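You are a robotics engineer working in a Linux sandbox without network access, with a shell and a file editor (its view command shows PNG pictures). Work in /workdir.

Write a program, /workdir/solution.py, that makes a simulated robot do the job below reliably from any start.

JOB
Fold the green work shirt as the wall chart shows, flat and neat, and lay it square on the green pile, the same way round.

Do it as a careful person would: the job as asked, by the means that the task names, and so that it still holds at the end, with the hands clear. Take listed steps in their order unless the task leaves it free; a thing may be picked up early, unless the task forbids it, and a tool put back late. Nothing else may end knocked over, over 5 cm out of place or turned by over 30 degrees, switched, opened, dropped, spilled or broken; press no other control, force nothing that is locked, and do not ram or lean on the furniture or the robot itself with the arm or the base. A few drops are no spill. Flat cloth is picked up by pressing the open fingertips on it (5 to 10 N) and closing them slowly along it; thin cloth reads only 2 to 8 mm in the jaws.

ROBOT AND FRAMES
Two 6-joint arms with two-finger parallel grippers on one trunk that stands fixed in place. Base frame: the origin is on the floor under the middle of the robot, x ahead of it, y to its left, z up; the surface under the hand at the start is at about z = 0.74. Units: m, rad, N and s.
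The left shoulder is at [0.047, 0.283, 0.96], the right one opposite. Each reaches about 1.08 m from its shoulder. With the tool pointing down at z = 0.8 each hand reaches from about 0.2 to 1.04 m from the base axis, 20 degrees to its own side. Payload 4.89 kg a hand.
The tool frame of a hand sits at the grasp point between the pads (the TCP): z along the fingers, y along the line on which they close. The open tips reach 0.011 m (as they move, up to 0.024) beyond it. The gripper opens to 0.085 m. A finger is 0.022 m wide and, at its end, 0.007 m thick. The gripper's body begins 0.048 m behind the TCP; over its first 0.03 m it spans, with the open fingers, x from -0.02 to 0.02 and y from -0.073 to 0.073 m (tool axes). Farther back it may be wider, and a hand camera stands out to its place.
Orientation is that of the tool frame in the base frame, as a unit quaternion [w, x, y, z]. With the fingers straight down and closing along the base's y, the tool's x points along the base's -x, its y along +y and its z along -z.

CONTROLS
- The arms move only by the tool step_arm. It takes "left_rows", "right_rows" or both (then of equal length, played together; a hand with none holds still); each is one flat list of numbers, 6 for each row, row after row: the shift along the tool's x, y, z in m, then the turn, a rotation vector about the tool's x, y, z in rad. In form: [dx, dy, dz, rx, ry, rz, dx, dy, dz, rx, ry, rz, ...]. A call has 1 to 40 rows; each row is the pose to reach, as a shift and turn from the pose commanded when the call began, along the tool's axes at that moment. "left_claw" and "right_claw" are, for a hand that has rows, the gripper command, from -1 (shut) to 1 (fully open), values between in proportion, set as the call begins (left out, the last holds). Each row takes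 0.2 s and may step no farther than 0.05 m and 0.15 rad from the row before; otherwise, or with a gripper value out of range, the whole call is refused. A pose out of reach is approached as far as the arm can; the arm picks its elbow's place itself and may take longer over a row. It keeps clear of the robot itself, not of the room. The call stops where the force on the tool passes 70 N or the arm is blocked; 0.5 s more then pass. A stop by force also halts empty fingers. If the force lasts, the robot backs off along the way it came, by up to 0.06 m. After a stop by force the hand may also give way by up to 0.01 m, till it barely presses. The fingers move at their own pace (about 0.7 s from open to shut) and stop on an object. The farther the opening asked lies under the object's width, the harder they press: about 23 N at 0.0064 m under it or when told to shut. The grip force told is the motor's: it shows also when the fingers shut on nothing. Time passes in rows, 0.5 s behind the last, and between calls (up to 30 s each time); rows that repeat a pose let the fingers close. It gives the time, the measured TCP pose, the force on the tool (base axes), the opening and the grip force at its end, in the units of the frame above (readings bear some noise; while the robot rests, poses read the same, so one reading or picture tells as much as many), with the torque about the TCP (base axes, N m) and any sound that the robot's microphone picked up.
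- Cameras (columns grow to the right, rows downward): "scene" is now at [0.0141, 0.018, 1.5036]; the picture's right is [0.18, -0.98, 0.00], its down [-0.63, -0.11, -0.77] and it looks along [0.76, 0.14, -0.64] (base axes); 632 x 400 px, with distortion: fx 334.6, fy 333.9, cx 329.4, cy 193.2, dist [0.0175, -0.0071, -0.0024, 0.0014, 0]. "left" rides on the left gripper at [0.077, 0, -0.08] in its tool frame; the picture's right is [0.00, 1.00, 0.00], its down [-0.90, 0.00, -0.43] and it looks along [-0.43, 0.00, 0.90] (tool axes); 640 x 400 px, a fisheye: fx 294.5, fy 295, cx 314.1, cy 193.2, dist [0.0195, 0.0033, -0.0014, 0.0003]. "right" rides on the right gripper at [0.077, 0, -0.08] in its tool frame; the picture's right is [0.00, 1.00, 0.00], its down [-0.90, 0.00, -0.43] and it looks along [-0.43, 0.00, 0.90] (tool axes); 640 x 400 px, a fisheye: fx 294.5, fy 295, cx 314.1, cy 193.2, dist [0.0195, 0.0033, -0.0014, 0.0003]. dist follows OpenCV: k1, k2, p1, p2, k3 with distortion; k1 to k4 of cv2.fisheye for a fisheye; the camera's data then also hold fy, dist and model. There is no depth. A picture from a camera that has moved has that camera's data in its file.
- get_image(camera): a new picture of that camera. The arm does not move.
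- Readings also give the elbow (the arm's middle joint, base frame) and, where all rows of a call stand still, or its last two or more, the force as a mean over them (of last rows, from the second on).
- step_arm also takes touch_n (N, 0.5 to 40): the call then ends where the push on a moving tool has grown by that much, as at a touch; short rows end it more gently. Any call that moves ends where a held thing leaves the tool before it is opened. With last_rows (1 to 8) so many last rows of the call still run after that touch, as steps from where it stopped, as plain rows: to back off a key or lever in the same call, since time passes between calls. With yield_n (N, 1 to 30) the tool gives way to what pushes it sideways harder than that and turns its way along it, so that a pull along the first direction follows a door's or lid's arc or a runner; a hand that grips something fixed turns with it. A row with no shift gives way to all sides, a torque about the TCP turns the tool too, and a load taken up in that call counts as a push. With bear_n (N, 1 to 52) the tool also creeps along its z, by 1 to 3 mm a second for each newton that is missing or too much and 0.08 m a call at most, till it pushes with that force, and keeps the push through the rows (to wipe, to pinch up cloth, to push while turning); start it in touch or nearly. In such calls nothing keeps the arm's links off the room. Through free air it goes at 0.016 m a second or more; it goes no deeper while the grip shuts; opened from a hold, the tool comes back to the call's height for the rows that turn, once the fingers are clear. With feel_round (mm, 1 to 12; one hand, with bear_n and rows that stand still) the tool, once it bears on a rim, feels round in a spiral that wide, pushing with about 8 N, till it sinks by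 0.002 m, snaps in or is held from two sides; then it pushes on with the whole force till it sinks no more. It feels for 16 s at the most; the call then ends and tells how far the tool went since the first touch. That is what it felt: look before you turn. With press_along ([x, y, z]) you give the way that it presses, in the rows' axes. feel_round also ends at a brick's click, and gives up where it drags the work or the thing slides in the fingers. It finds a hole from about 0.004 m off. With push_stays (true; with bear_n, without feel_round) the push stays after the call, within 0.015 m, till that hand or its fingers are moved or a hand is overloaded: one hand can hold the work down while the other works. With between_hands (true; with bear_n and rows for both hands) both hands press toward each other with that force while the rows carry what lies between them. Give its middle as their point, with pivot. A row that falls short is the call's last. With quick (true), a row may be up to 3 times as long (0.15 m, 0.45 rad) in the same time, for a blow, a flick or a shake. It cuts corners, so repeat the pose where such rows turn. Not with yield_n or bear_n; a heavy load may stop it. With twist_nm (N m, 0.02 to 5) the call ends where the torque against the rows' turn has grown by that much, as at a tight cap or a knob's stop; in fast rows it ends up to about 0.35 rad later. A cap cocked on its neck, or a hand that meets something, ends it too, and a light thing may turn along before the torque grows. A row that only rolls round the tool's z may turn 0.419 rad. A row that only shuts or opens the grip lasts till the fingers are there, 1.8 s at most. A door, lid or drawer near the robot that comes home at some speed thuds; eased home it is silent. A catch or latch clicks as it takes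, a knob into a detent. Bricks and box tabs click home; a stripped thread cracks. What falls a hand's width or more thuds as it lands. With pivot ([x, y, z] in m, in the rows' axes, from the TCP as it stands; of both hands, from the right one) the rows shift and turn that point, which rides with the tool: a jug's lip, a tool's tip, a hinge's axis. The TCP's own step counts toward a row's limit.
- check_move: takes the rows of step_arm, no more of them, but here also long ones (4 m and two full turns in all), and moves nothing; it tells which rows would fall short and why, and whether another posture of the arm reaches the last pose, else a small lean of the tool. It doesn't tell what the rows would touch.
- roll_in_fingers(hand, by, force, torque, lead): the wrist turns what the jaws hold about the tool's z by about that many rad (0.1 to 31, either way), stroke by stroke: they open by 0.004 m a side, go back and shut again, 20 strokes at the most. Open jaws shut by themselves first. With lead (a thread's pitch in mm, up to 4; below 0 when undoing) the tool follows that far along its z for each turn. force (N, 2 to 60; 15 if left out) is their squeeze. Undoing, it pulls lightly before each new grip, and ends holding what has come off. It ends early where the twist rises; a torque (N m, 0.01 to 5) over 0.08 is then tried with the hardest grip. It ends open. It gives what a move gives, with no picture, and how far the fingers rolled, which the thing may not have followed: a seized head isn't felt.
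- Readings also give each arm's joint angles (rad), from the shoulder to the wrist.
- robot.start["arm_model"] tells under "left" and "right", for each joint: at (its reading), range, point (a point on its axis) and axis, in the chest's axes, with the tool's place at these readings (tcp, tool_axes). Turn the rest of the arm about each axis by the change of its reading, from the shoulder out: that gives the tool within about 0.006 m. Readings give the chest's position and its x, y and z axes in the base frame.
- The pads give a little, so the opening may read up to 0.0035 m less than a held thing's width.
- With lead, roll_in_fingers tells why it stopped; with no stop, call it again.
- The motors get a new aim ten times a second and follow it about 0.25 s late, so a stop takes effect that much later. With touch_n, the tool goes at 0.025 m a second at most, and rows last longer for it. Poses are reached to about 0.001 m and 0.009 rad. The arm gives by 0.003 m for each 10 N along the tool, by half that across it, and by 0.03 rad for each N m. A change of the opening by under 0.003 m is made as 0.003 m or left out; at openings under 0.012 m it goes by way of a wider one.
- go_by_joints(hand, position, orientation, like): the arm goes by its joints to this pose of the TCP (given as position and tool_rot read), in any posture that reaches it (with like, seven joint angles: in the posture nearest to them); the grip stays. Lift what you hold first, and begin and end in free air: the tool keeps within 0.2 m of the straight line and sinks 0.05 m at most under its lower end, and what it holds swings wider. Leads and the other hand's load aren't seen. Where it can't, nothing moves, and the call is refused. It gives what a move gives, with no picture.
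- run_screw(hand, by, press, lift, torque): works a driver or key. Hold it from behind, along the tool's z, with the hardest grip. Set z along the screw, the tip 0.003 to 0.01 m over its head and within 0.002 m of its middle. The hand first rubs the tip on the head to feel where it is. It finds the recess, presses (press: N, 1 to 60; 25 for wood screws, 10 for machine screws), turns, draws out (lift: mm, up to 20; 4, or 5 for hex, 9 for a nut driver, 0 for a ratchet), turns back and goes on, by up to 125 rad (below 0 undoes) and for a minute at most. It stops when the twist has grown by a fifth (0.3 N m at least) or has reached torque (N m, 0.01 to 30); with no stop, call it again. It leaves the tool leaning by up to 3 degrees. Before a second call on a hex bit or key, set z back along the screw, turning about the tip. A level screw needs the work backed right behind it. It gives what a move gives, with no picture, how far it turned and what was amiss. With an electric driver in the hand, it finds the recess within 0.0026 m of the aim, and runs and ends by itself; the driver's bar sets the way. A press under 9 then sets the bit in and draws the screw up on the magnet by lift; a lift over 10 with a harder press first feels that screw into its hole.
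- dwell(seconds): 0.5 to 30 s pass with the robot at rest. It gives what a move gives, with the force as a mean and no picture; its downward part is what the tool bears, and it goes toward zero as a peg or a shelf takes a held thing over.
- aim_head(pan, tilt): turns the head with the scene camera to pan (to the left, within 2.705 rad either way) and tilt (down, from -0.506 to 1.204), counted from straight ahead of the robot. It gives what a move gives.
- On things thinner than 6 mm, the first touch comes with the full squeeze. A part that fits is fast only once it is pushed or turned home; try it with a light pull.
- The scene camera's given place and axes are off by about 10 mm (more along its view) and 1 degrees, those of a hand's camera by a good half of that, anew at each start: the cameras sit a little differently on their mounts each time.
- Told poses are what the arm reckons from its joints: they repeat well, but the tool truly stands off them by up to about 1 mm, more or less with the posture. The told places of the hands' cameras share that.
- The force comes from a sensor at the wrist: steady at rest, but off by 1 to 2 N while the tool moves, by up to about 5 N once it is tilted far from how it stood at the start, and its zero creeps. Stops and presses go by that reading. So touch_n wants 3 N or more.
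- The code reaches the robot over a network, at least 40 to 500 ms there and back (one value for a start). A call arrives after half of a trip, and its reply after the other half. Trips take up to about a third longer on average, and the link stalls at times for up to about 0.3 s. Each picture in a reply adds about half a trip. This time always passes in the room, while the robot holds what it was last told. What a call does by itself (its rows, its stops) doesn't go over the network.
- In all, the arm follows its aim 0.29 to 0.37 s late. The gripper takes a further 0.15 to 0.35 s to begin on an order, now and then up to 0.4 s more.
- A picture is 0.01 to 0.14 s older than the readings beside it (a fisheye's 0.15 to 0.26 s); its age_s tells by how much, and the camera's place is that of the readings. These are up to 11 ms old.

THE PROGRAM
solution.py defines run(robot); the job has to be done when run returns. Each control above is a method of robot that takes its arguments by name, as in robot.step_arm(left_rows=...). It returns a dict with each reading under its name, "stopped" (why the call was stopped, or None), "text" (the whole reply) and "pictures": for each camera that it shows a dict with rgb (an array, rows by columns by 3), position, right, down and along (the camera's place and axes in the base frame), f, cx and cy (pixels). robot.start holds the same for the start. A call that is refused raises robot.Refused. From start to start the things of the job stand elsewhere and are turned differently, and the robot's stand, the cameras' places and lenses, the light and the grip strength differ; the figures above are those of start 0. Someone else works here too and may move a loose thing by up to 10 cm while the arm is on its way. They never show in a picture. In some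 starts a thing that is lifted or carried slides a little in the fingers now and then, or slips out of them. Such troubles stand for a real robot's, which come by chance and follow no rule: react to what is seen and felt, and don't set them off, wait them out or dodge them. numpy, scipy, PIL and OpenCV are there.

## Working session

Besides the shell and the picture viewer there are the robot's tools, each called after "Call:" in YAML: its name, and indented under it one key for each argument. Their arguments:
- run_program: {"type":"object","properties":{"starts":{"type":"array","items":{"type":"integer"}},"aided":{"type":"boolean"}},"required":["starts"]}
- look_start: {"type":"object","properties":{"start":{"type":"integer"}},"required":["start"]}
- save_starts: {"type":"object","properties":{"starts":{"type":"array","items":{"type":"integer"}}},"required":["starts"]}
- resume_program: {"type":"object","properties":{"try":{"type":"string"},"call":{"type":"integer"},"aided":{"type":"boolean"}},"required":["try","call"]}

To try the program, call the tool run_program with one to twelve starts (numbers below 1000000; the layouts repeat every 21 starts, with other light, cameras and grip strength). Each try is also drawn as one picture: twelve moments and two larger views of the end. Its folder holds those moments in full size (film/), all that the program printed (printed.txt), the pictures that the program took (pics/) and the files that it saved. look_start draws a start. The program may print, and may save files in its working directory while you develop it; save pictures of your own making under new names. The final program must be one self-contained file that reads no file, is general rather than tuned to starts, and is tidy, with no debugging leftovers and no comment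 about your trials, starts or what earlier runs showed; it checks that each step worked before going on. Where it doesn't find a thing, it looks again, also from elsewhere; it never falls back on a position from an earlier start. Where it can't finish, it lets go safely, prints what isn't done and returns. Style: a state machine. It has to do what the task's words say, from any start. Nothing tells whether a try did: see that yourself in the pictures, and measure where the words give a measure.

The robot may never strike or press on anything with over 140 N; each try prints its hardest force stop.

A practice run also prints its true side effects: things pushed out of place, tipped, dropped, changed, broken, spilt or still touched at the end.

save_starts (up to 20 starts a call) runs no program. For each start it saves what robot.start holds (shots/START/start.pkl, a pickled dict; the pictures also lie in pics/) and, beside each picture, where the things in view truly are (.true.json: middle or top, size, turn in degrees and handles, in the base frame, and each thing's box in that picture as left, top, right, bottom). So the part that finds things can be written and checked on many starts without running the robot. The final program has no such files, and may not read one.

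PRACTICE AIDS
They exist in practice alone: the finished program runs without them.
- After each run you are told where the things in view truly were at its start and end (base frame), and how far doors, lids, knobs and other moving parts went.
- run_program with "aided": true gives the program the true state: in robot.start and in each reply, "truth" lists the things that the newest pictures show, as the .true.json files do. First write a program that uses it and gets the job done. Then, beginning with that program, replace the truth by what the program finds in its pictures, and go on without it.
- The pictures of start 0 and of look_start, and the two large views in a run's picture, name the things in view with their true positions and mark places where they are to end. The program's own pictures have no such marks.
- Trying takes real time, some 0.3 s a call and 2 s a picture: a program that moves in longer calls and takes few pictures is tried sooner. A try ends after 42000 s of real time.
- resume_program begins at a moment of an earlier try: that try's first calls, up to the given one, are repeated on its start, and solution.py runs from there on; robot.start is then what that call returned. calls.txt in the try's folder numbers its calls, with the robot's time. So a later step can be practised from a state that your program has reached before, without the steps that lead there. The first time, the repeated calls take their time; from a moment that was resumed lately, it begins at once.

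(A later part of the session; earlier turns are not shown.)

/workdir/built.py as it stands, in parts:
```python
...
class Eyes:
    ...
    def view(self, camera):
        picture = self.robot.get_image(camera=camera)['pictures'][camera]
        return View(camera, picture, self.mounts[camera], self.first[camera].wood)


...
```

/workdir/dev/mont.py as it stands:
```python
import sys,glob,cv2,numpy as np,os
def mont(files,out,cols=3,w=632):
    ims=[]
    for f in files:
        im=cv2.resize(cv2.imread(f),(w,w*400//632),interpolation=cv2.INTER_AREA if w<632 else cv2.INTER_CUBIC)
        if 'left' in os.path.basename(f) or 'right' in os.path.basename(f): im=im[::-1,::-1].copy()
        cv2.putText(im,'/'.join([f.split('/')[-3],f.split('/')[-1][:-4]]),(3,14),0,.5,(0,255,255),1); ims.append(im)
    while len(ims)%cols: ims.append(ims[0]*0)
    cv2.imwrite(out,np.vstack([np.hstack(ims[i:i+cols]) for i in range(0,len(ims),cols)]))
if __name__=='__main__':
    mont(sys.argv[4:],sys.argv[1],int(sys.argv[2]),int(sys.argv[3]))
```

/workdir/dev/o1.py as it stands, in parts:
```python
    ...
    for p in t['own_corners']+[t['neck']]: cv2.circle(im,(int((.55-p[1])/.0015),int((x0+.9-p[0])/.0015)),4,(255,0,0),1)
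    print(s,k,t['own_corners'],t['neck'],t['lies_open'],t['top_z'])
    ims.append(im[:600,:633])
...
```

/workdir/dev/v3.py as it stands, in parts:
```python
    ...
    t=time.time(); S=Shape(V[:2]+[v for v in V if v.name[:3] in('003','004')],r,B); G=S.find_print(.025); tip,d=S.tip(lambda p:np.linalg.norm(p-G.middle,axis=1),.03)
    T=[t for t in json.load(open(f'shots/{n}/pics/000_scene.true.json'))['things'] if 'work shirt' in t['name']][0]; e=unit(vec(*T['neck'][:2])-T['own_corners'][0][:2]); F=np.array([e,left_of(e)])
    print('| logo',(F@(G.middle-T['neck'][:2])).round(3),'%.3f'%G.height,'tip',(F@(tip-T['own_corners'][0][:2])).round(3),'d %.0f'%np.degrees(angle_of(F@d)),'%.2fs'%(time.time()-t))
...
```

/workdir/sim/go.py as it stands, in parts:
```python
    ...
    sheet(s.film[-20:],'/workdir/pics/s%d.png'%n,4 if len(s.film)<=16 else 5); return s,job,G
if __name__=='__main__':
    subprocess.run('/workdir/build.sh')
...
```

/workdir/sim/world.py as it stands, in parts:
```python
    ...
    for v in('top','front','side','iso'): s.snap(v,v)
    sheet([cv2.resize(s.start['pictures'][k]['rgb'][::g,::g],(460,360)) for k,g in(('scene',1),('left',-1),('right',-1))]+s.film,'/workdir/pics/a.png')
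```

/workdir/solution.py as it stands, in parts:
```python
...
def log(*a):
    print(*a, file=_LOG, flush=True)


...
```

```bash
cd /workdir; cat > dev/lg.py <<'E'
"""lg.py run [from] [to]: condensed log"""
import sys,re,ast
f=open(f'/workdir/runs/{sys.argv[1]}/log.txt').read().split('\n'); lo,hi=(int(a) for a in (sys.argv[2:]+['0','999'][len(sys.argv)-2:])); n=0; out=''
for l in f:
    m=re.match(r'#(\d+) (\S+) (\S+) rows=(\d+) (\{.*\}) t=(\S+) wall=(\d+) stopped=(.*)',l)
    if m: n=int(m[1])
    if not lo<=n<=hi: continue
    if m:
        k=ast.literal_eval(m[5])
        if m[3]=='get_image': out+=f" [{n}{k['camera'][0]}]"
        else: out+=f"\n#{n} {m[6]}s r{m[4]} "+' '.join(a for a in k if a in('bear_n','touch_n'))+('' if m[8]=='None' else ' STOP '+m[8][:50])
    elif l.startswith('     T'):
        t=ast.literal_eval(l[7:])
        if 'own_corners' in t and 'T' in __import__('os').environ.get('T',''): out+='\n      T top %.3f open %.2f own %s neck %s'%(t['top_z'],t['lies_open'],str(t['own_corners']).replace(' ','').replace('0.','.'),str(t['neck']).replace(' ',''))
    elif l.startswith('     left') or l.startswith('     right'): out+=' |'+l.strip().replace('left','L').replace('right','R').replace(', ',',').replace('0.','.')
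    elif l.strip(): out+='\n'+l.strip()[:200]
print(out)
E
python dev/lg.py 006_start17 8; python dev/lg.py 006_start4 8 40
```

```text
#8 8.9s r4  |L [.569,.2144,1.1827] F [.4,.4,-.1] w .0452 |R [.5698,-.1227,1.1828] F [-.2,-.9,-.5] w .0452 [9l] [10r]
pinch {'left': ([0.438, 0.051, 0.746], -0.05), 'right': ([0.693, 0.043, 0.75], 3.08)}
#11 11.8s r8  |L [.4386,.0511,.7761] F [.0,.3,.4] w .0452 |R [.6925,.0436,.7803] F [-.3,-.1,1.3] w .0452
#12 14.9s r1 bear_n |L [.4384,.0509,.7709] F [-.3,1.1,5.5] w .0024 |R [.6928,.0433,.7762] F [-.2,-1.5,6.7] w .0088
===== lay_half_folded 14.9
#13 18.3s r13  |L [.4594,.2099,1.3007] F [-.2,-.3,-.3] w .002 |R [.4592,-.2495,1.2999] F [.0,.4,-1.4] w .0072
#14 22.3s r5 touch_n |L [.459,.2895,1.3006] F [.5,-2.8,-.6] w .002 |R [.4591,-.3294,1.2994] F [-.3,2.2,-.5] w .0072
stretch 0.6149
#15 26.7s r18  |L [.8307,.25,.7854] F [-.1,-1.1,-.3] w .002 |R [.8298,-.3609,.785] F [-1.9,1.2,1.0] w .0072
===== take_second_corner 26.7
#16 30.9s r14  |R [.5317,-.0011,1.1832] F [-.8,-1.1,-.2] w .0452 [17r]
pinch {'right': ([0.51, -0.005, 0.743], -0.36)}
#18 33.0s r6  |R [.5106,-.0047,.7736] F [-.4,-.2,.7] w .0452
#19 38.8s r1 bear_n |R [.5112,-.0039,.7681] F [.1,.8,6.3] w .004
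===== hang_by_hem 38.8
#20 42.8s r16  |L [.5415,.16,1.5194] F [2.3,-.7,-1.2] w .002 |R [.5393,-.2738,1.517] F [.2,.7,.7] w .0032 [21s]
#22 45.2s r5 touch_n STOP stopped in row 5 (left hand): the force on the too |L [.541,.19,1.5192] F [2.0,-2.1,-.6] w .002 |R [.5389,-.3049,1.516] F [.7,2.5,1.0] w .0032
stretch 0.4791 [23s]
#24 47.3s r6  |L [.8889,.1863,1.4494] F [2.3,-3.3,.8] w .002 |R [.887,-.302,1.4494] F [.8,3.8,3.8] w .0032 [25s]
#26 52.1s r19  |L [.3003,.1804,.9035] F [.5,-1.9,.1] w .002 |R [.3049,-.3006,.9033] F [.0,1.0,-1.0] w .0032 [27s]
===== take_shoulder 52.1
#28 56.4s r14  |R [.7194,-.0455,1.1838] F [-.3,-.1,.6] w .0448 [29r]
pinch {'right': ([0.847, 0.032, 0.743], 3.14)}
#30 58.5s r6  |R [.8445,.0329,.7733] F [.5,-.1,.3] w .0448
#31 64.3s r1 bear_n |R [.846,.0331,.7673] F [-1.6,-.6,7.5] w .0048
===== lay_face_down 64.3
#32 68.1s r15  |L [.6249,.3255,1.4072] F [.6,-.3,-1.0] w .002 |R [.629,-.2362,1.3198] F [-.4,.5,-.5] w .0044 [33s]
#34 71.1s r5 touch_n |L [.6252,.375,1.4151] F [.7,-2.9,-1.2] w .002 |R [.6289,-.2858,1.3117] F [-.1,2.3,-.2] w .0044
stretch 0.6645
UNLIKE the hands do not hold hem corner and shoulder
===== put_down 71.1
#35 76.7s r21  |R [.5001,-.4811,1.1826] F [-.2,-.3,.0] w .0448
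#36 79.4s r9  |L [.6736,-.0469,1.551] F [3.7,-1.4,-1.0] w .002
#37 83.4s r16  |L [.4105,-.0598,.8829] F [1.3,-.1,.2] w .002
===== take_heap 83.4
#38 87.2s r12  |L [.5501,.109,1.1827] F [.3,-.2,-.1] w .0448 |R [.5501,-.2282,1.1833] F [-.6,-.5,.1] w .0448 [39l] [40r]
===== toss 87.2
#41 89.1s r4  |R [.4997,-.4802,1.1828] F [-.7,-.1,.4] w .0448
pinch {'left': ([0.356, -0.034, 0.745], -0.1)}
#42 91.4s r8  |L [.3566,-.0346,.7751] F [.2,.1,.4] w .0448
#43 94.6s r1 bear_n |L [.3573,-.0347,.7668] F [.9,.3,7.5] w .0024
===== put_down 94.6
#44 97.4s r10  |R [.5,-.4805,1.1827] F [-.7,.0,.9] w .0448
#45 101.0s r14  |L [.6727,-.0468,1.5488] F [3.8,-1.7,-.6] w .0024
#46 105.0s r16  |L [.4106,-.0603,.8833] F [.7,-.2,.0] w .0024
===== take_heap 105.0
#47 109.2s r14  |L [.5502,.1085,1.1828] F [.3,-.2,-.2] w .0452 |R [.5504,-.2283,1.1827] F [-.7,-.7,-.3] w .0448 [48l] [49r]
===== toss 109.2
#50 111.1s r4  |R [.4988,-.4797,1.1834] F [.2,-.2,.2] w .0448
pinch {'left': ([0.342, -0.083, 0.745], -0.11)}
#51 113.4s r8  |L [.3424,-.0837,.7752] F [.1,-.1,.2] w .0452
#52 116.0s r1 bear_n |L [.3429,-.0836,.7684] F [-1.0,-.6,6.9] w .0064
===== put_down 116.0
#53 118.8s r10  |R [.4994,-.4804,1.1833] F [.1,-.1,.6] w .0448
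#54 122.4s r14  |L [.6726,-.0471,1.5484] F [3.9,-1.8,-1.2] w .006
#55 126.4s r16  |L [.4106,-.0592,.8829] F [.3,-.3,-.4] w .0056
===== take_heap 126.4
#56 130.6s r14  |L [.5503,.1092,1.183] F [-.2,-.6,-.6] w .0448 |R [.5505,-.2282,1.1831] F [-.7,-.4,.2] w .0448 [57l] [58r]
===== toss 130.6
#59 132.4s r4  |R [.4986,-.48,1.1829] F [-.1,.3,.5] w .0448
pinch {'left': ([0.349, -0.12, 0.745], 0.05)}
#60 134.8s r8  |L [.3488,-.1213,.7751] F [.0,-.1,.1] w .0448
#61 137.9s r1 bear_n |L [.3496,-.1214,.7672] F [.0,1.2,5.2] w .004
===== put_down 137.9
#62 140.7s r10  |R [.4989,-.4802,1.1834] F [-.7,-.7,.4] w .0448
#63 144.2s r14  |L [.6733,-.0465,1.5482] F [3.3,-1.9,-.9] w .004
#64 148.2s r16  |L [.4103,-.0604,.8834] F [.3,.0,-.2] w .0036
===== take_heap 148.2
#65 152.4s r14  |L [.5496,.1082,1.1831] F [.1,-.4,-.8] w .0448 |R [.5509,-.2282,1.1827] F [-.4,-.7,.0] w .0448 [66l] [67r]
===== toss 152.4
#68 154.3s r4  |R [.4996,-.4802,1.1827] F [-.3,-.9,.0] w .0448
pinch {'left': ([0.364, -0.047, 0.745], 0.1)}
#69 156.7s r8  |L [.3646,-.047,.7754] F [.0,-.8,.2] w .0448
#70 162.4s r1 bear_n |L [.3652,-.047,.7668] F [.5,.9,6.8] w .0064
===== put_down 162.4
#71 165.2s r10  |R [.4997,-.4799,1.1828] F [-.4,-.4,.5] w .0448
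#72 169.0s r15  |L [.6725,-.047,1.5485] F [3.5,-2.3,-1.2] w .004
#73 173.0s r16  |L [.411,-.0599,.8824] F [.1,-.3,-.4] w .004
===== take_heap 173.0
#74 177.2s r14  |L [.5508,.1082,1.1831] F [.0,-.4,-1.3] w .0452 |R [.5497,-.2289,1.1831] F [-.5,-.5,.0] w .0448 [75l] [76r]
===== toss 177.2
#77 179.1s r4  |R [.5002,-.4801,1.1829] F [-.4,-.7,.4] w .0448
pinch {'left': ([0.338, -0.037, 0.745], -0.31)}
#78 181.1s r6  |L [.338,-.0373,.7749] F [.2,-.5,-.2] w .0452
#79 184.0s r1 bear_n |L [.3385,-.037,.7658] F [1.5,.9,7.2] w .0044
===== put_down 184.0
room {'front': 0.195, 'back': 0.985, 'wall': -0.675, 'left': 0.385, 'right': -0.32, 'tall': 0.52} ([0.479, -0.484], 0.12000000000000077, np.float64(0.35141898989644105))

#8 10.7s r4  |L [.6124,.2579,1.1836] F [-.4,.6,-.1] w .0451 |R [.6125,-.0785,1.1823] F [.3,-.5,.3] w .0451 [9l] [10r]
pinch {'left': ([0.484, 0.118, 0.746], -0.26), 'right': ([0.732, 0.071, 0.75], 2.92)}
#11 14.0s r8  |L [.4829,.1177,.776] F [-.1,.5,.3] w .0451 |R [.7326,.0706,.781] F [.5,.1,1.1] w .0451
#12 19.9s r1 bear_n |L [.484,.1179,.7685] F [-1.1,.8,7.0] w .0028 |R [.7326,.0714,.7759] F [1.7,-.3,6.4] w .008
===== lay_half_folded 19.9
#13 23.3s r13  |L [.4594,.2107,1.3008] F [-.3,-.4,-1.0] w .0028 |R [.4594,-.2511,1.2993] F [.2,.3,-1.1] w .0073
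#14 27.4s r5 touch_n |L [.4602,.2893,1.301] F [.0,-3.3,-.5] w .0028 |R [.4594,-.3293,1.299] F [.7,3.3,-1.2] w .0073
stretch 0.6123
#15 31.9s r18  |L [.8287,.2505,.7849] F [-.7,-1.3,-.5] w .0028 |R [.8299,-.3569,.7854] F [-.5,1.6,1.4] w .0073
===== take_second_corner 31.9
#16 36.1s r14  |R [.5312,-.0004,1.1833] F [.8,.0,-.3] w .0451 [17r]
pinch {'right': ([0.526, 0.006, 0.743], -0.3)}
#18 38.6s r6  |R [.5267,.006,.7732] F [.0,.0,.7] w .0451
#19 41.6s r1 bear_n |R [.5276,.0065,.7685] F [.4,-.6,4.8] w .0021
===== hang_by_hem 41.6
#20 45.8s r16  |L [.5404,.167,1.5197] F [1.9,-2.1,-2.5] w .0028 |R [.539,-.2666,1.5176] F [-.3,.4,-1.5] w .0021 [21s]
#22 48.1s r5 touch_n STOP stopped in row 4 (left hand): the force on the too |L [.5403,.1834,1.5195] F [1.9,-4.4,-2.3] w .0028 |R [.5391,-.2834,1.5175] F [-.1,3.0,-.7] w .0021
stretch 0.4464 [23s]
#24 50.5s r6  |L [.8866,.1776,1.4468] F [2.7,-6.0,-2.9] w .0028 |R [.8868,-.28,1.4498] F [-1.3,2.1,-.7] w .0021 [25s]
#26 55.6s r19  |L [.2997,.1712,.9029] F [.0,-2.3,.3] w .0024 |R [.3037,-.2797,.9016] F [.4,3.6,.1] w .0021 [27s]
===== take_shoulder 55.6
#28 60.2s r14  |R [.7227,-.0537,1.1829] F [.1,-.1,-.5] w .0448 [29r]
pinch {'right': ([0.847, 0.055, 0.743], 3.14)}
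#30 62.7s r6  |R [.8439,.0551,.7729] F [.3,-.2,.2] w .0448
#31 65.0s r1 bear_n |R [.8441,.055,.7693] F [.1,-.3,.3] w .0
===== take_shoulder 65.0
#32 68.9s r12  |R [.7215,-.0523,1.1831] F [-.1,.2,-.4] w .0448 [33r]
pinch {'right': ([0.847, 0.055, 0.743], 3.14)}
#34 71.3s r6  |R [.844,.055,.7727] F [.5,-.2,.2] w .0448
#35 73.0s r1 bear_n |R [.844,.055,.7723] F [.5,-.3,.1] w .0
===== take_shoulder 73.0
#36 76.9s r12  |R [.7217,-.0519,1.1827] F [.1,-.1,.3] w .0448 [37r]
pinch {'right': ([0.847, 0.055, 0.743], 3.14)}
#38 79.5s r6  |R [.843,.0551,.7733] F [-.1,.1,.5] w .0448
#39 81.6s r1 bear_n |R [.843,.0554,.7728] F [-.2,.1,.5] w .0
===== take_shoulder 81.6
#40 85.4s r12  |R [.7216,-.0522,1.1826] F [.4,-.1,-.3] w .0448
```

View /workdir/runs/006_start17/film.png

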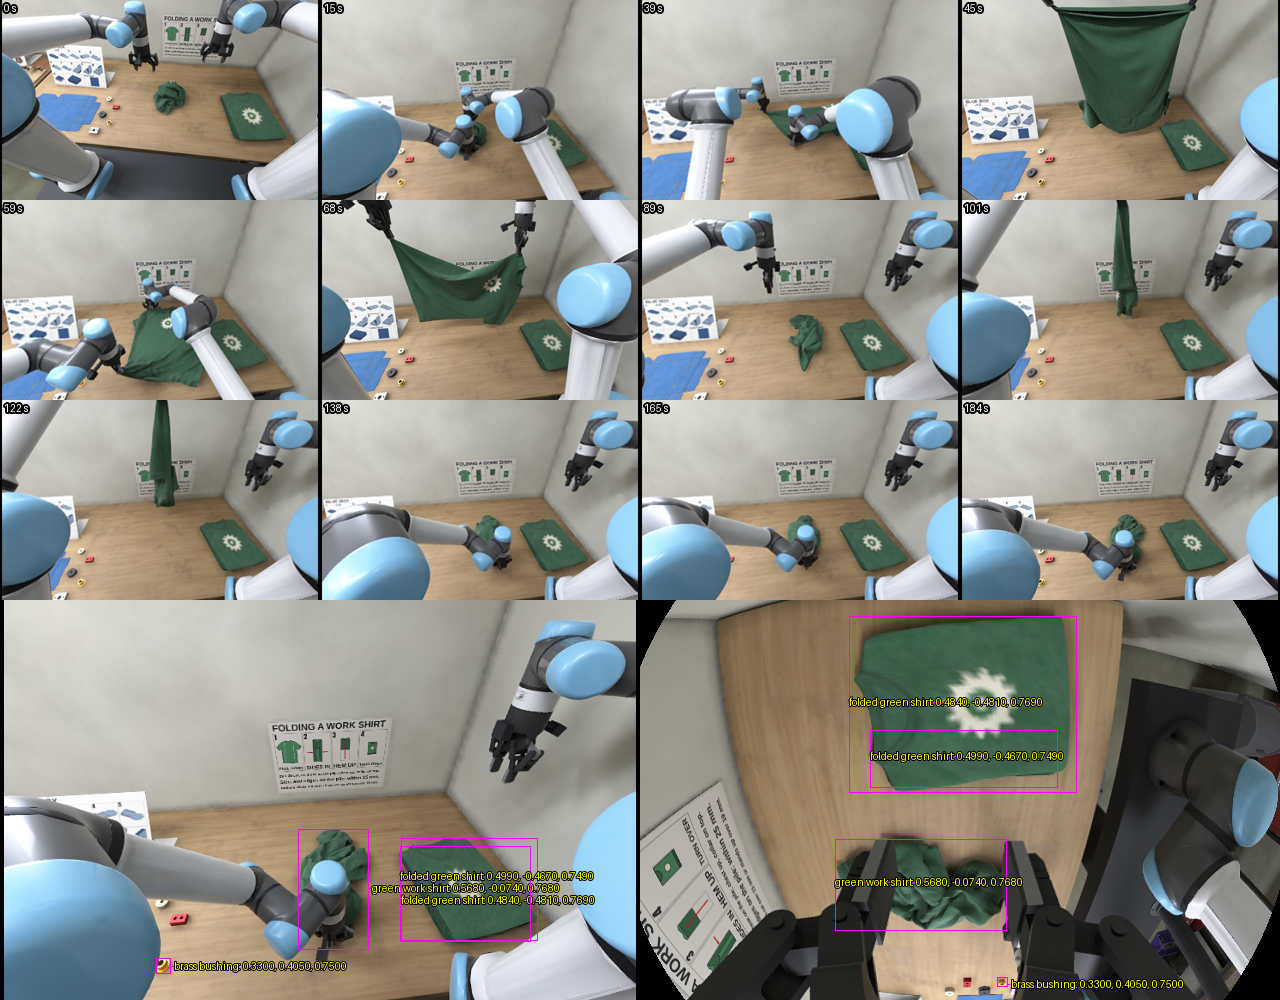

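```bash
cd /workdir; ls runs/006_start17/pics | grep png | head -30 | tr '\n' ' '; P=runs/006_start17/pics; Q=runs/006_start4/pics; python dev/mont.py pics/a.png 3 632 $P/017_right.png $P/023_scene.png $P/027_scene.png $P/029_right.png $P/033_scene.png $Q/023_scene.png $Q/025_scene.png $Q/027_scene.png $Q/029_right.png; T=T python dev/lg.py 006_start17 18 34 | grep -v '^#.*pinch' | cut -c1-200
```

```text
000_left.png 000_right.png 000_scene.png 002_left.png 003_right.png 005_left.png 006_right.png 010_left.png 011_right.png 021_right.png 026_scene.png 028_scene.png 030_scene.png 032_scene.png 034_right.png 040_scene.png 048_left.png 049_right.png 061_left.png 062_right.png 073_left.png 074_right.png 084_left.png 085_right.png 096_left.png 097_right.png 
#18 33.0s r6  |R [.5106,-.0047,.7736] F [-.4,-.2,.7] w .0452
      T top 0.801 open 0.50 own [[.832,.25,.753],[.485,.006,.749],[.571,-.275,.741],[.605,-.195,.741]] neck [0.799,-0.383,0.759]
#19 38.8s r1 bear_n |R [.5112,-.0039,.7681] F [.1,.8,6.3] w .004
      T top 0.800 open 0.49 own [[.832,.25,.753],[.491,.011,.744],[.571,-.275,.741],[.605,-.195,.741]] neck [0.799,-0.383,0.759]
===== hang_by_hem 38.8
#20 42.8s r16  |L [.5415,.16,1.5194] F [2.3,-.7,-1.2] w .002 |R [.5393,-.2738,1.517] F [.2,.7,.7] w .0032
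      T top 1.507 open 0.12 own [[.552,.15,1.49],[.531,-.285,1.487],[.56,-.311,.957],[.584,.166,.941]] neck [0.568,-0.099,0.83] [21s]
      T top 1.507 open 0.13 own [[.552,.15,1.491],[.53,-.285,1.487],[.548,-.318,.959],[.605,.164,.941]] neck [0.56,-0.099,0.829]
#22 45.2s r5 touch_n STOP stopped in row 5 (left hand): the force on the too |L [.541,.19,1.5192] F [2.0,-2.1,-.6] w .002 |R [.5389,-.3049,1.516] F [.7,2.5,1.0] w .0032
      T top 1.504 open 0.09 own [[.552,.179,1.49],[.532,-.312,1.484],[.578,-.32,.94],[.561,.176,.939]] neck [0.544,-0.085,0.825]
stretch 0.4791 [23s]
      T top 1.504 open 0.09 own [[.552,.179,1.49],[.532,-.312,1.484],[.577,-.315,.942],[.561,.177,.939]] neck [0.54,-0.086,0.827]
#24 47.3s r6  |L [.8889,.1863,1.4494] F [2.3,-3.3,.8] w .002 |R [.887,-.302,1.4494] F [.8,3.8,3.8] w .0032
      T top 1.446 open 0.15 own [[.913,.179,1.427],[.896,-.309,1.417],[.939,-.317,.886],[.967,.156,.877]] neck [0.998,-0.091,0.772] [25s]
      T top 1.445 open 0.14 own [[.915,.179,1.425],[.897,-.309,1.416],[.924,-.316,.884],[.961,.16,.876]] neck [0.989,-0.092,0.769]
#26 52.1s r19  |L [.3003,.1804,.9035] F [.5,-1.9,.1] w .002 |R [.3049,-.3006,.9033] F [.0,1.0,-1.0] w .0032
      T top 0.890 open 0.79 own [[.299,.182,.87],[.279,-.31,.881],[.718,-.312,.741],[.75,.162,.741]] neck [0.867,-0.09,0.749] [27s]
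      T top 0.890 open 0.79 own [[.299,.182,.87],[.28,-.31,.881],[.718,-.312,.741],[.75,.162,.741]] neck [0.867,-0.09,0.749]
===== take_shoulder 52.1
#28 56.4s r14  |R [.7194,-.0455,1.1838] F [-.3,-.1,.6] w .0448
      T top 0.884 open 0.78 own [[.299,.183,.869],[.249,-.154,.749],[.716,-.312,.741],[.75,.162,.741]] neck [0.869,-0.089,0.746] [29r]
pinch {'right': ([0.847, 0.032, 0.743], 3.14)}
#30 58.5s r6  |R [.8445,.0329,.7733] F [.5,-.1,.3] w .0448
      T top 0.884 open 0.78 own [[.299,.183,.869],[.249,-.154,.749],[.716,-.312,.741],[.75,.162,.741]] neck [0.869,-0.089,0.746]
#31 64.3s r1 bear_n |R [.846,.0331,.7673] F [-1.6,-.6,7.5] w .0048
      T top 0.884 open 0.78 own [[.299,.183,.869],[.249,-.154,.749],[.716,-.312,.741],[.75,.162,.741]] neck [0.873,-0.09,0.742]
===== lay_face_down 64.3
#32 68.1s r15  |L [.6249,.3255,1.4072] F [.6,-.3,-1.0] w .002 |R [.629,-.2362,1.3198] F [-.4,.5,-.5] w .0044
      T top 1.388 open 0.15 own [[.633,.328,1.375],[.634,.348,.906],[.623,-.2,.789],[.672,-.163,1.094]] neck [0.626,-0.284,1.159] [33s]
      T top 1.388 open 0.15 own [[.633,.328,1.375],[.605,.347,.906],[.642,-.197,.789],[.667,-.162,1.093]] neck [0.633,-0.282,1.158]
#34 71.1s r5 touch_n |L [.6252,.375,1.4151] F [.7,-2.9,-1.2] w .002 |R [.6289,-.2858,1.3117] F [-.1,2.3,-.2] w .0044
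      T top 1.396 open 0.10 own [[.633,.375,1.383],[.601,.339,.928],[.611,-.168,.794],[.656,-.127,1.143]] neck [0.625,-0.312,1.144]
stretch 0.6645
UNLIKE the hands do not hold hem corner and shoulder
===== put_down 71.1[ WARN:0@0.010] global loadsave.cpp:275 findDecoder imread_('runs/006_start17/pics/017_right.png'): can't open/read file: check file path/integrity
Traceback (most recent call last):
  File "/workdir/dev/mont.py", line 11, in <module>
    mont(sys.argv[4:],sys.argv[1],int(sys.argv[2]),int(sys.argv[3]))
    ~~~~^^^^^^^^^^^^^^^^^^^^^^^^^^^^^^^^^^^^^^^^^^^^^^^^^^^^^^^^^^^^
  File "/workdir/dev/mont.py", line 5, in mont
    im=cv2.resize(cv2.imread(f),(w,w*400//632),interpolation=cv2.INTER_AREA if w<632 else cv2.INTER_CUBIC)
cv2.error: OpenCV(4.12.0) /io/opencv/modules/imgproc/src/resize.cpp:4208: error: (-215:Assertion failed) !ssize.empty() in function 'resize'
```

```bash
cd /workdir; cat > dev/pm.py <<'E'
"""pm.py cols width run:n,n,n run:n ... -> pics/a.png ; n = my call number. Hand pictures are turned upright."""
import sys,re,glob,cv2,numpy as np
def files(run):
    ns=[int(m[1]) for l in open(f'/workdir/runs/{run}/log.txt') for m in [re.match(r'#(\d+) \S+ get_image',l)] if m]
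    fs=sorted(f for f in glob.glob(f'/workdir/runs/{run}/pics/*.png') if '/000_' not in f)
    return dict(zip(ns,fs))
def sheet(ims,cols,fn='/workdir/pics/a.png'):
    while len(ims)%cols: ims.append(ims[0]*0)
    cv2.imwrite(fn,np.vstack([np.hstack(ims[i:i+cols]) for i in range(0,len(ims),cols)]))
if __name__=='__main__':
    cols,w=int(sys.argv[1]),int(sys.argv[2]); ims=[]
    for a in sys.argv[3:]:
        run,ns=a.split(':'); F=files(run)
        for n in ns.split(','):
            im=cv2.imread(F[int(n)])
            if 'scene' not in F[int(n)]: im=im[::-1,::-1]
            im=cv2.resize(im,(w,w*400//632),interpolation=cv2.INTER_AREA if w<632 else cv2.INTER_CUBIC); cv2.putText(im,run.split('start')[1]+':'+n,(4,16),0,.55,(0,255,255),2); ims.append(im)
    sheet(ims,cols)
E
python dev/pm.py 3 632 006_start17:17,23,27,29,33 006_start4:23,25,27,29
```

```text
(no output)
```

View /workdir/pics/a.png

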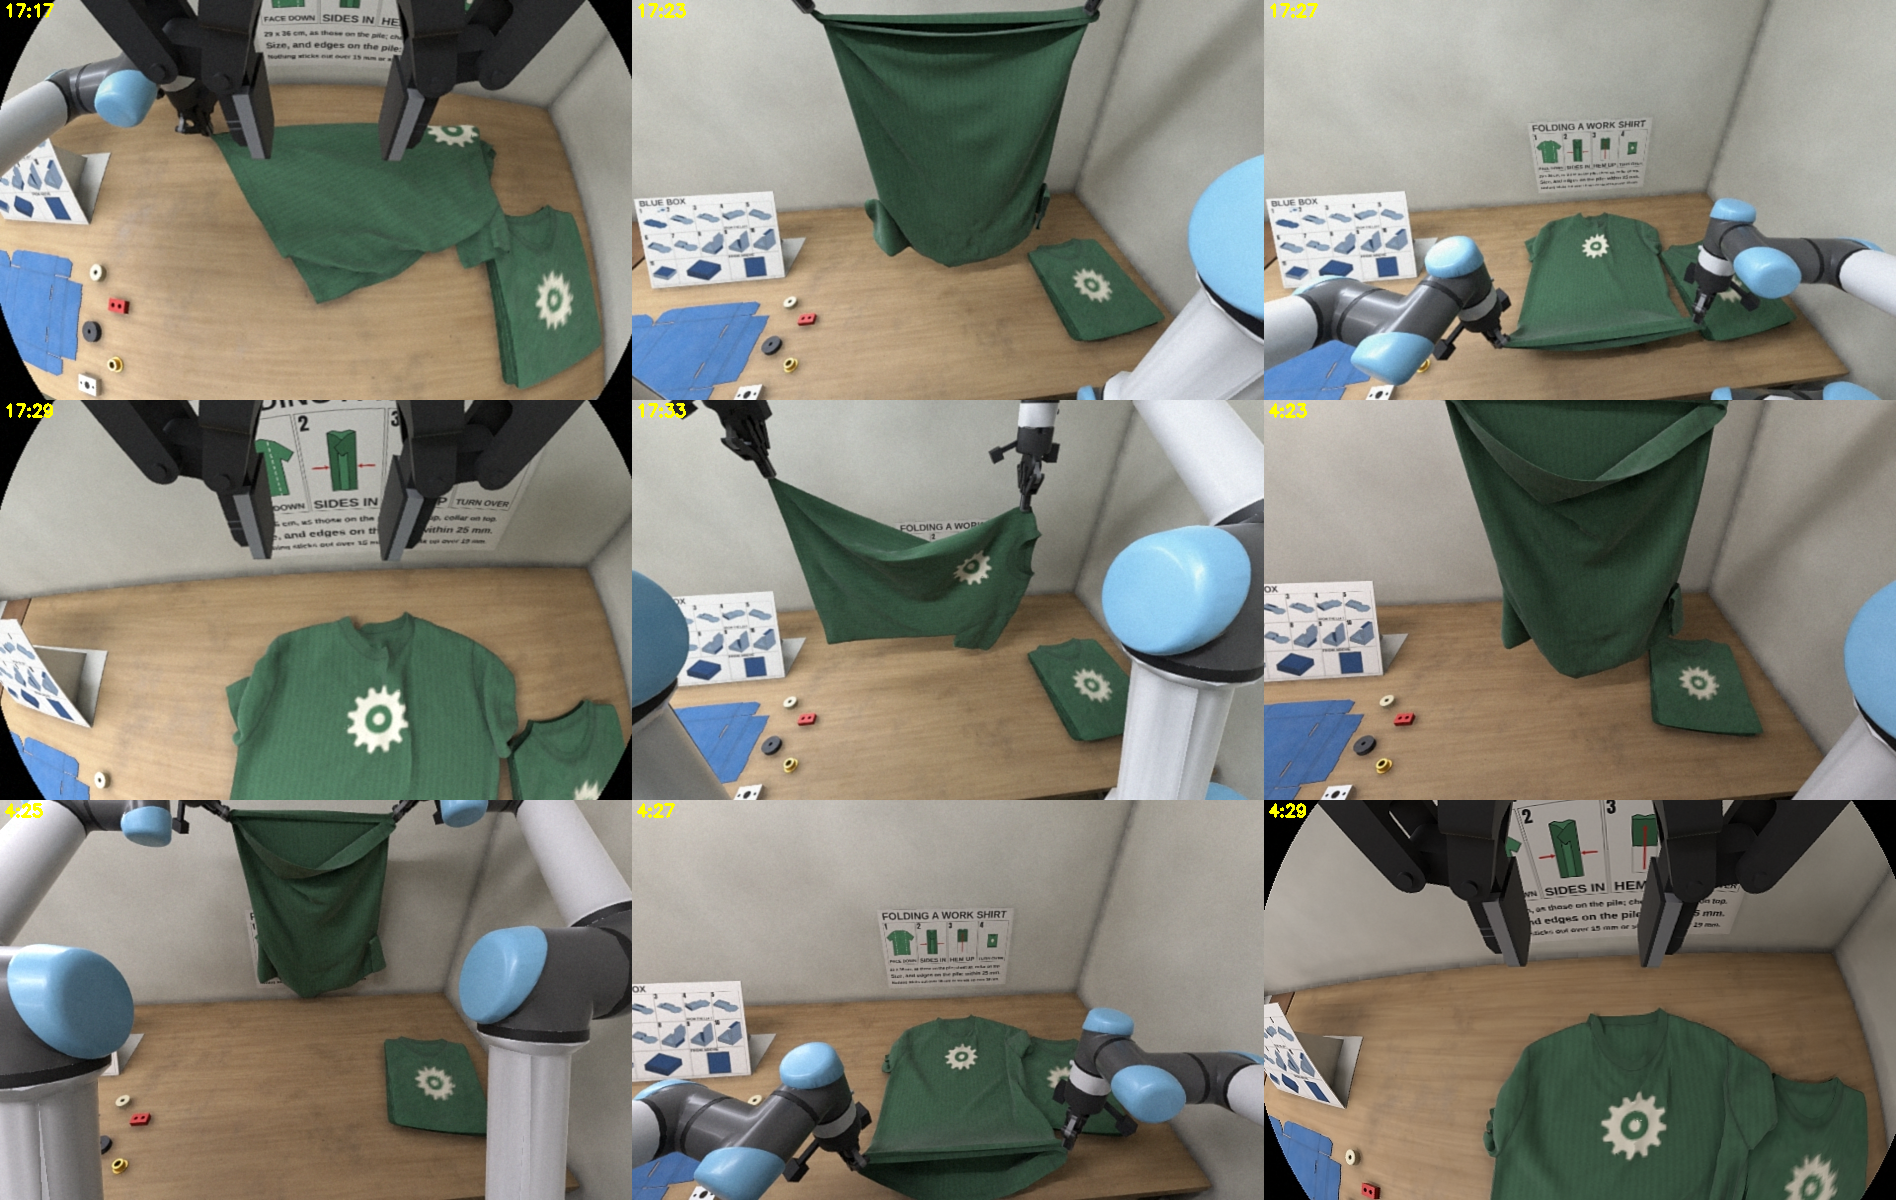

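```bash
cd /workdir; for n in 13 18 5 19; do echo "--- $n"; python dev/lg.py 006_start$n 10 15 | cut -c1-230; done; for n in 3 8 20 0 12 1; do echo "--- $n"; python dev/lg.py 006_start$n 12 14 | grep '^#12\|^#14\|stretch'| cut -c1-230; done; for n in 13 18 5 19 3 17; do grep -m1 own_corners runs/006_start$n/log.txt | grep -o "own_corners': \[\[[^]]*\]"; done
```

```text
--- 13
 [10r]
pinch {'left': ([0.547, 0.013, 0.746], 0.09), 'right': ([0.802, 0.073, 0.75], 3.37)}
#11 12.5s r8  |L [.5462,.0132,.777] F [1.1,.5,.7] w .0452 |R [.8012,.0717,.7806] F [.2,.3,1.0] w .0452
#12 15.7s r1 bear_n |L [.5465,.013,.7693] F [-.2,.6,5.0] w .0015 |R [.8017,.0721,.7737] F [-.1,-.2,6.4] w .006
===== lay_half_folded 15.7
#13 19.2s r13  |L [.4746,.2103,1.3006] F [.4,.2,.2] w .0008 |R [.4744,-.2501,1.2994] F [.8,.1,-.6] w .0055
===== put_down 19.2
#14 23.2s r12  |L [.4999,.36,1.1808] F [.8,-.1,.8] w .0452
#15 25.8s r9  |R [.7161,-.0669,1.5499] F [-2.8,1.3,-2.9] w .0055
--- 18
 [10r]
pinch {'left': ([0.596, 0.089, 0.746], -0.58), 'right': ([0.831, -0.009, 0.75], 2.7)}
#11 17.1s r6  |L [.5958,.0889,.7756] F [.1,.3,.2] w .0451 |R [.8307,-.0092,.78] F [1.2,.0,1.8] w .0451
#12 20.7s r1 bear_n |L [.5961,.0888,.7686] F [-1.0,.8,6.0] w .0015 |R [.8308,-.0095,.7761] F [1.7,-.3,6.3] w .0084
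===== lay_half_folded 20.7
#13 24.2s r13  STOP stopped in row 12 (left hand): the held thing left |L [.5241,.2094,1.3001] F [.0,.3,.0] w .0 |R [.5247,-.2496,1.2995] F [.5,.9,-.3] w .0073
===== put_down 24.2
#14 28.3s r12  |L [.5003,.4038,1.1837] F [-.3,.2,.3] w .0449
#15 31.2s r9  |R [.7658,-.0261,1.5481] F [.6,.1,-3.0] w .0068
--- 5
 [10r]
pinch {'left': ([0.438, 0.064, 0.746], -0.22), 'right': ([0.695, 0.05, 0.75], 3.09)}
#11 12.4s r8  |L [.4374,.0643,.7764] F [-.1,-.2,.2] w .0451 |R [.6953,.0495,.7803] F [-.5,.3,1.0] w .0451
#12 18.2s r1 bear_n |L [.4375,.0634,.7684] F [-1.2,.0,7.0] w .0016 |R [.6954,.0505,.7753] F [-.6,.2,6.5] w .0065
===== lay_half_folded 18.2
#13 21.1s r13  STOP stopped in row 11 (left hand): the held thing left |L [.4596,.2031,1.2801] F [-.2,-1.6,.3] w .0 |R [.4719,-.2352,1.28] F [-.5,-.2,-1.8] w .0048
===== put_down 21.1
#14 25.2s r12  |L [.4993,.3602,1.1832] F [-.2,-1.0,.2] w .0451
#15 27.8s r9  |R [.6726,-.0692,1.5536] F [.6,-1.7,-.7] w .0043
--- 19
 [10r]
pinch {'left': ([0.593, -0.055, 0.746], -0.47), 'right': ([0.838, -0.123, 0.75], 2.83)}
#11 13.6s r6  |L [.5934,-.0556,.7764] F [-.9,-.5,.5] w .0451 |R [.8385,-.123,.7806] F [.4,.6,1.0] w .0451
#12 17.1s r1 bear_n |L [.5939,-.0559,.7669] F [-1.8,.2,7.1] w .0 |R [.8388,-.1237,.7758] F [1.3,.1,6.5] w .0068
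===== take_heap 17.1
#13 22.2s r12  |L [.7178,.0738,1.1798] F [-.6,-.1,.7] w .0451 |R [.7204,-.2638,1.1794] F [-.4,.8,-.2] w .0449 [14l] [15r]
--- 3
#12 17.4s r1 bear_n |L [.574,.0082,.7712] F [-.2,.3,5.6] w .002 |R [.8184,-.0605,.7759] F [1.8,.5,6.5] w .0064
#14 25.2s r5 touch_n |L [.4749,.29,1.3016] F [.4,-2.4,.3] w .002 |R [.474,-.3297,1.3004] F [.6,2.2,-.6] w .0052
stretch 0.6165
--- 8
#12 18.9s r1 bear_n |L [.3637,.1155,.7701] F [-.2,.5,5.4] w .002 |R [.572,-.0208,.7771] F [1.6,-1.3,6.4] w .0064
#14 26.4s r5 touch_n STOP stopped in row 5 (left hand): the force on the too |L [.4595,.2856,1.3013] F [.3,-2.6,.1] w .002 |R [.4608,-.3257,1.3] F [-.1,2.1,-.9] w .006
stretch 0.6079
--- 20
#12 15.3s r1 bear_n |L [.4876,.0802,.7704] F [-.8,.1,6.1] w .0024 |R [.6979,-.0486,.7774] F [.4,-1.0,6.6] w .0068
#14 22.8s r5 touch_n STOP stopped in row 5 (left hand): the force on the too |L [.4583,.2778,1.3014] F [.6,-2.5,-.7] w .002 |R [.4601,-.3296,1.3005] F [.1,2.3,-.9] w .006
stretch 0.6038
--- 0
#12 23.3s r1 bear_n |L [.5727,.0342,.7701] F [-.4,.4,6.7] w .002 |R [.8287,.0564,.7748] F [-.6,-.2,6.2] w .0072
#14 31.5s r5 touch_n |L [.5245,.2891,1.3009] F [-.4,-1.5,-.5] w .002 |R [.5251,-.3296,1.2978] F [-.2,2.1,-1.2] w .006
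stretch 0.617
--- 12
#12 19.6s r1 bear_n |L [.5083,-.1918,.77] F [.9,.1,5.6] w .002 |R [.7468,-.2783,.7759] F [.8,-.6,6.8] w .008
#14 26.8s r5 touch_n |L [.4752,.1367,1.3] F [.3,-3.0,-.6] w .002 |R [.4747,-.4823,1.3] F [-.2,3.2,-.8] w .0068
stretch 0.6131
--- 1
#12 19.3s r1 bear_n |L [.5822,-.2907,.7698] F [-.7,1.0,6.4] w .0019 |R [.8328,-.3297,.7749] F [.1,.2,6.4] w .007
#14 26.6s r5 touch_n |L [.57,.0394,1.2987] F [.1,-2.3,-.1] w .0019 |R [.5751,-.5799,1.2996] F [-.3,2.2,-.8] w .0061
stretch 0.616
own_corners': [[0.54, 0.018, 0.742]
own_corners': [[0.591, 0.096, 0.742]
own_corners': [[0.432, 0.072, 0.742]
own_corners': [[0.589, -0.048, 0.742]
own_corners': [[0.567, 0.018, 0.742]
own_corners': [[0.431, 0.058, 0.742]
```

```bash
cd /workdir; python dev/lg.py 006_start13 15 60 | cut -c1-170;  python dev/lg.py 006_start5 15 60 | cut -c1-170
```

```text
#15 25.8s r9  |R [.7161,-.0669,1.5499] F [-2.8,1.3,-2.9] w .0055
#16 29.9s r16  |R [.4565,-.0602,.8835] F [.3,-.2,1.0] w .0047
===== take_heap 29.9
#17 35.3s r20  |L [.5954,.1086,1.1825] F [.4,.5,.5] w .0452 |R [.5961,-.2291,1.1829] F [.1,.2,.3] w .0452 [18l] [19r]
#20 37.8s r6  |L [.4761,.4007,1.1833] F [.8,1.0,.3] w .0452
pinch {'right': ([0.342, -0.061, 0.75], 0.03)}
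#21 40.3s r8  |R [.3415,-.0617,.7807] F [.1,.1,1.1] w .0452
#22 44.1s r1 bear_n |R [.342,-.0613,.7711] F [-.9,-.1,5.8] w .0045
===== take_tail 44.1
#23 47.5s r13  |R [.5844,.051,1.4381] F [-1.4,.8,-1.8] w .0035
#24 51.1s r14  |R [.5955,-.3002,1.0828] F [1.0,.5,-.2] w .0035
#25 53.2s r6  |L [.5965,.1403,1.1829] F [.4,1.0,.1] w .0452 [26l]
pinch {'left': ([0.623, -0.04, 0.745], -1.97)}
#27 55.6s r6  |L [.6233,-.0397,.7752] F [.2,.1,.6] w .0452
#28 58.2s r1 bear_n |L [.6233,-.0399,.7667] F [1.2,1.1,5.6] w .0
===== put_down 58.2
#29 63.7s r17  |L [.4996,.3602,1.1806] F [.5,.4,-.1] w .0455
#30 66.9s r12  |R [.7178,-.0665,1.5518] F [-3.1,1.6,-2.6] w .0035
#31 71.1s r16  |R [.4561,-.0601,.8843] F [.2,.2,1.2] w .0035
===== take_heap 71.1
#32 75.0s r12  |L [.5954,.1084,1.1832] F [.7,.3,.1] w .0455 |R [.5956,-.2291,1.184] F [-.1,.4,.2] w .0452 [33l] [34r]
#35 77.5s r6  |L [.4762,.4001,1.1825] F [1.0,.2,.1] w .0452
pinch {'right': ([0.379, 0.016, 0.75], -0.28)}
#36 79.9s r8  |R [.3783,.0159,.7797] F [-.2,.4,.7] w .0452
#37 84.7s r1 bear_n |R [.3786,.0164,.7637] F [-.4,-.9,6.2] w .0
===== take_heap 84.7
#38 89.6s r14  |L [.5085,.1423,1.1827] F [.9,.5,.7] w .0452 |R [.5087,-.1953,1.181] F [.5,.7,-.2] w .0452 [39l] [40r]
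#41 92.1s r6  |L [.4762,.3998,1.183] F [1.0,.6,-.1] w .0452
pinch {'right': ([0.366, -0.006, 0.75], -0.19)}
#42 94.5s r8  |R [.366,-.0063,.7809] F [.2,.2,1.7] w .0452
#43 100.3s r1 bear_n |R [.3661,-.006,.7701] F [-.8,.3,6.0] w .0067
===== take_tail 100.3
#44 103.8s r13  |R [.585,.0506,1.4368] F [-1.4,1.1,-1.6] w .0045
#45 107.4s r14  |R [.5957,-.3001,1.0836] F [.0,.6,-.4] w .0045
#46 109.4s r6  |L [.5968,.1396,1.1827] F [1.2,.8,.4] w .0455 [47l]
pinch {'left': ([0.588, -0.006, 0.745], -1.43)}
#48 112.1s r8  |L [.5877,-.0056,.7763] F [.1,.0,.7] w .0455
#49 114.7s r1 bear_n |L [.589,-.0056,.7715] F [.5,1.4,5.5] w .0047
===== lay_half_folded 114.7
#50 117.6s r10  |L [.4739,.2104,1.3002] F [.1,-.6,-.6] w .0045 |R [.4752,-.2497,1.303] F [.3,.5,-1.1] w .0045
#51 120.5s r5 touch_n STOP stopped in row 4 (right hand): the force on the to |L [.4735,.2537,1.3002] F [.8,-2.4,-.6] w .0045 |R [.4757,-.293,1.303] F [-.1,2.5,-.4] w .00
stretch 0.5429
#52 124.9s r18  |L [.8452,.2501,.7845] F [.6,-.9,.3] w .0045 |R [.8453,-.2877,.7858] F [-.4,1.5,.7] w .0045
===== take_second_corner 124.9
#53 129.2s r14  |R [.546,-.0008,1.183] F [.8,.0,.5] w .0445 [54r]
pinch {'right': ([0.575, -0.187, 0.743], -0.17)}
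#55 131.5s r6  |R [.5751,-.1872,.7734] F [.0,-.2,.9] w .0445
#56 133.8s r1 bear_n |R [.575,-.1873,.7713] F [-.3,-.2,.9] w .0
#57 136.4s r6  |L [.8454,.2504,.9047] F [.5,.3,.3] w .0445 |R [.5747,-.1871,.8905] F [-.3,.1,-.7] w .0445
room {'front': 0.295, 'back': 1.085, 'wall': -0.675, 'left': 0.384, 'right': -0.311, 'tall': 0.519} ([0.552, -0.474], 0.12000000000000077, np.float64(0.34799402285567826)

#15 27.8s r9  |R [.6726,-.0692,1.5536] F [.6,-1.7,-.7] w .0043
#16 31.8s r16  |R [.4109,-.0618,.8825] F [-.3,.1,.7] w .0043
===== take_heap 31.8
#17 35.6s r12  |L [.5503,.1083,1.1831] F [.0,-.3,.1] w .0451 |R [.5507,-.2291,1.1827] F [-.1,.2,-.1] w .0449 [18l] [19r]
#20 38.1s r6  |L [.4615,.4007,1.1817] F [-.1,-1.2,-.3] w .0451
pinch {'right': ([0.327, -0.045, 0.75], 0.04)}
#21 40.5s r8  |R [.327,-.047,.7798] F [-.9,.4,.3] w .0449
#22 43.1s r1 bear_n |R [.3274,-.0461,.7727] F [-.4,.6,6.3] w .0053
===== take_tail 43.1
#23 46.7s r13  |R [.5405,.0543,1.4382] F [-.6,-.9,-1.3] w .0048
#24 50.3s r14  |R [.5511,-.3003,1.0836] F [-.1,.6,-.8] w .0048
#25 52.3s r6  |L [.5512,.14,1.1823] F [-.7,.0,-.1] w .0451 [26l]
pinch {'left': ([0.667, -0.403, 0.745], -1.44)}
#27 55.5s r10  |L [.6633,-.3925,.7795] F [-3.1,-4.0,9.0] w .0512
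#28 57.5s r1 bear_n STOP stopped in row 1 (left hand): the held thing left  |L [.6656,-.3914,.777] F [.5,.4,2.5] w .0336
===== put_down 57.5
#29 67.0s r19  |L [.5001,.3601,1.1805] F [-.8,-1.4,.4] w .0451
#30 70.3s r12  |R [.6726,-.0701,1.5544] F [.2,-1.3,-.8] w .0043
#31 74.3s r16  |R [.4133,-.0601,.8824] F [.5,-.1,.2] w .0043
===== take_heap 74.3
#32 78.4s r12  |L [.5499,.109,1.1833] F [-.5,-.4,.4] w .0451 |R [.5516,-.2286,1.1823] F [-.4,-.2,-.4] w .0444 [33l] [34r]
#35 80.9s r6  |L [.4615,.4003,1.1826] F [-.2,-1.0,.4] w .0451
pinch {'right': ([0.319, 0.022, 0.75], -0.58)}
#36 83.9s r11  |R [.3212,.0221,.7798] F [-.5,-.3,1.1] w .0444
#37 89.7s r1 bear_n |R [.3219,.0222,.7689] F [-.8,.7,6.9] w .0032
===== take_tail 89.7
#38 93.1s r13  |R [.5377,.0532,1.4391] F [.0,-.8,-1.3] w .0032
#39 96.7s r14  |R [.5514,-.3,1.0833] F [.2,.3,-1.0] w .0032
#40 98.7s r6  |L [.552,.1398,1.1832] F [-.4,-.8,-.4] w .0451 [41l]
pinch {'left': ([0.556, 0.08, 0.745], -1.59)}
#42 101.4s r8  |L [.555,.0799,.7756] F [-.9,-.5,1.9] w .0451
#43 107.2s r1 bear_n |L [.5551,.0799,.7703] F [-2.1,-.2,6.3] w .004
===== lay_half_folded 107.2
#44 110.0s r10  |L [.4607,.2114,1.3003] F [-.1,-.8,-.8] w .0032 |R [.46,-.2498,1.3024] F [.0,.4,-1.2] w .0032
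#45 114.0s r5 touch_n |L [.4602,.2898,1.2996] F [-.5,-2.9,.6] w .0032 |R [.4601,-.3284,1.303] F [.0,2.1,-.8] w .0032
stretch 0.6143
#46 118.5s r18  |L [.8289,.2498,.7841] F [-1.4,-2.4,1.5] w .0032 |R [.8316,-.3597,.787] F [-1.1,1.3,-.9] w .0032
===== take_second_corner 118.5
#47 122.7s r14  |R [.5322,-.0004,1.1839] F [.1,.2,-.3] w .0449 [48r]
pinch {'right': ([0.565, 0.032, 0.743], -0.08)}
#49 125.0s r6  |R [.567,.032,.7726] F [-.3,.1,1.1] w .0449
#50 126.8s r1 bear_n |R [.5668,.032,.7708] F [-.3,-.3,.7] w .0
===== take_second_corner 126.8
#51 130.6s r12  |R [.5291,-.0001,1.1821] F [-.2,.6,-.6] w .0449 [52r]
pinch {'right': ([0.562, 0.029, 0.743], 0.01)}
#53 132.9s r6  |R [.5644,.0294,.7736] F [-.4,.5,.5] w .0449
#54 134.5s r1 bear_n |R [.5643,.0293,.7725] F [-.8,.4,.1] w .0
#55 137.3s r6  |L [.8295,.2504,.9047] F [.3,-.2,.7] w .0451 |R [.5635,.0292,.8921] F [-.5,-.1,-.7] w .0456
room {'front': 0.195, 'back': 0.985, 'wall': -0.675, 'left': 0.386, 'right': -0.239, 'tall': 0.521} ([0.46, -0.382], 6.661338147750939e-16, np.float64(0.3500017523765564)
```

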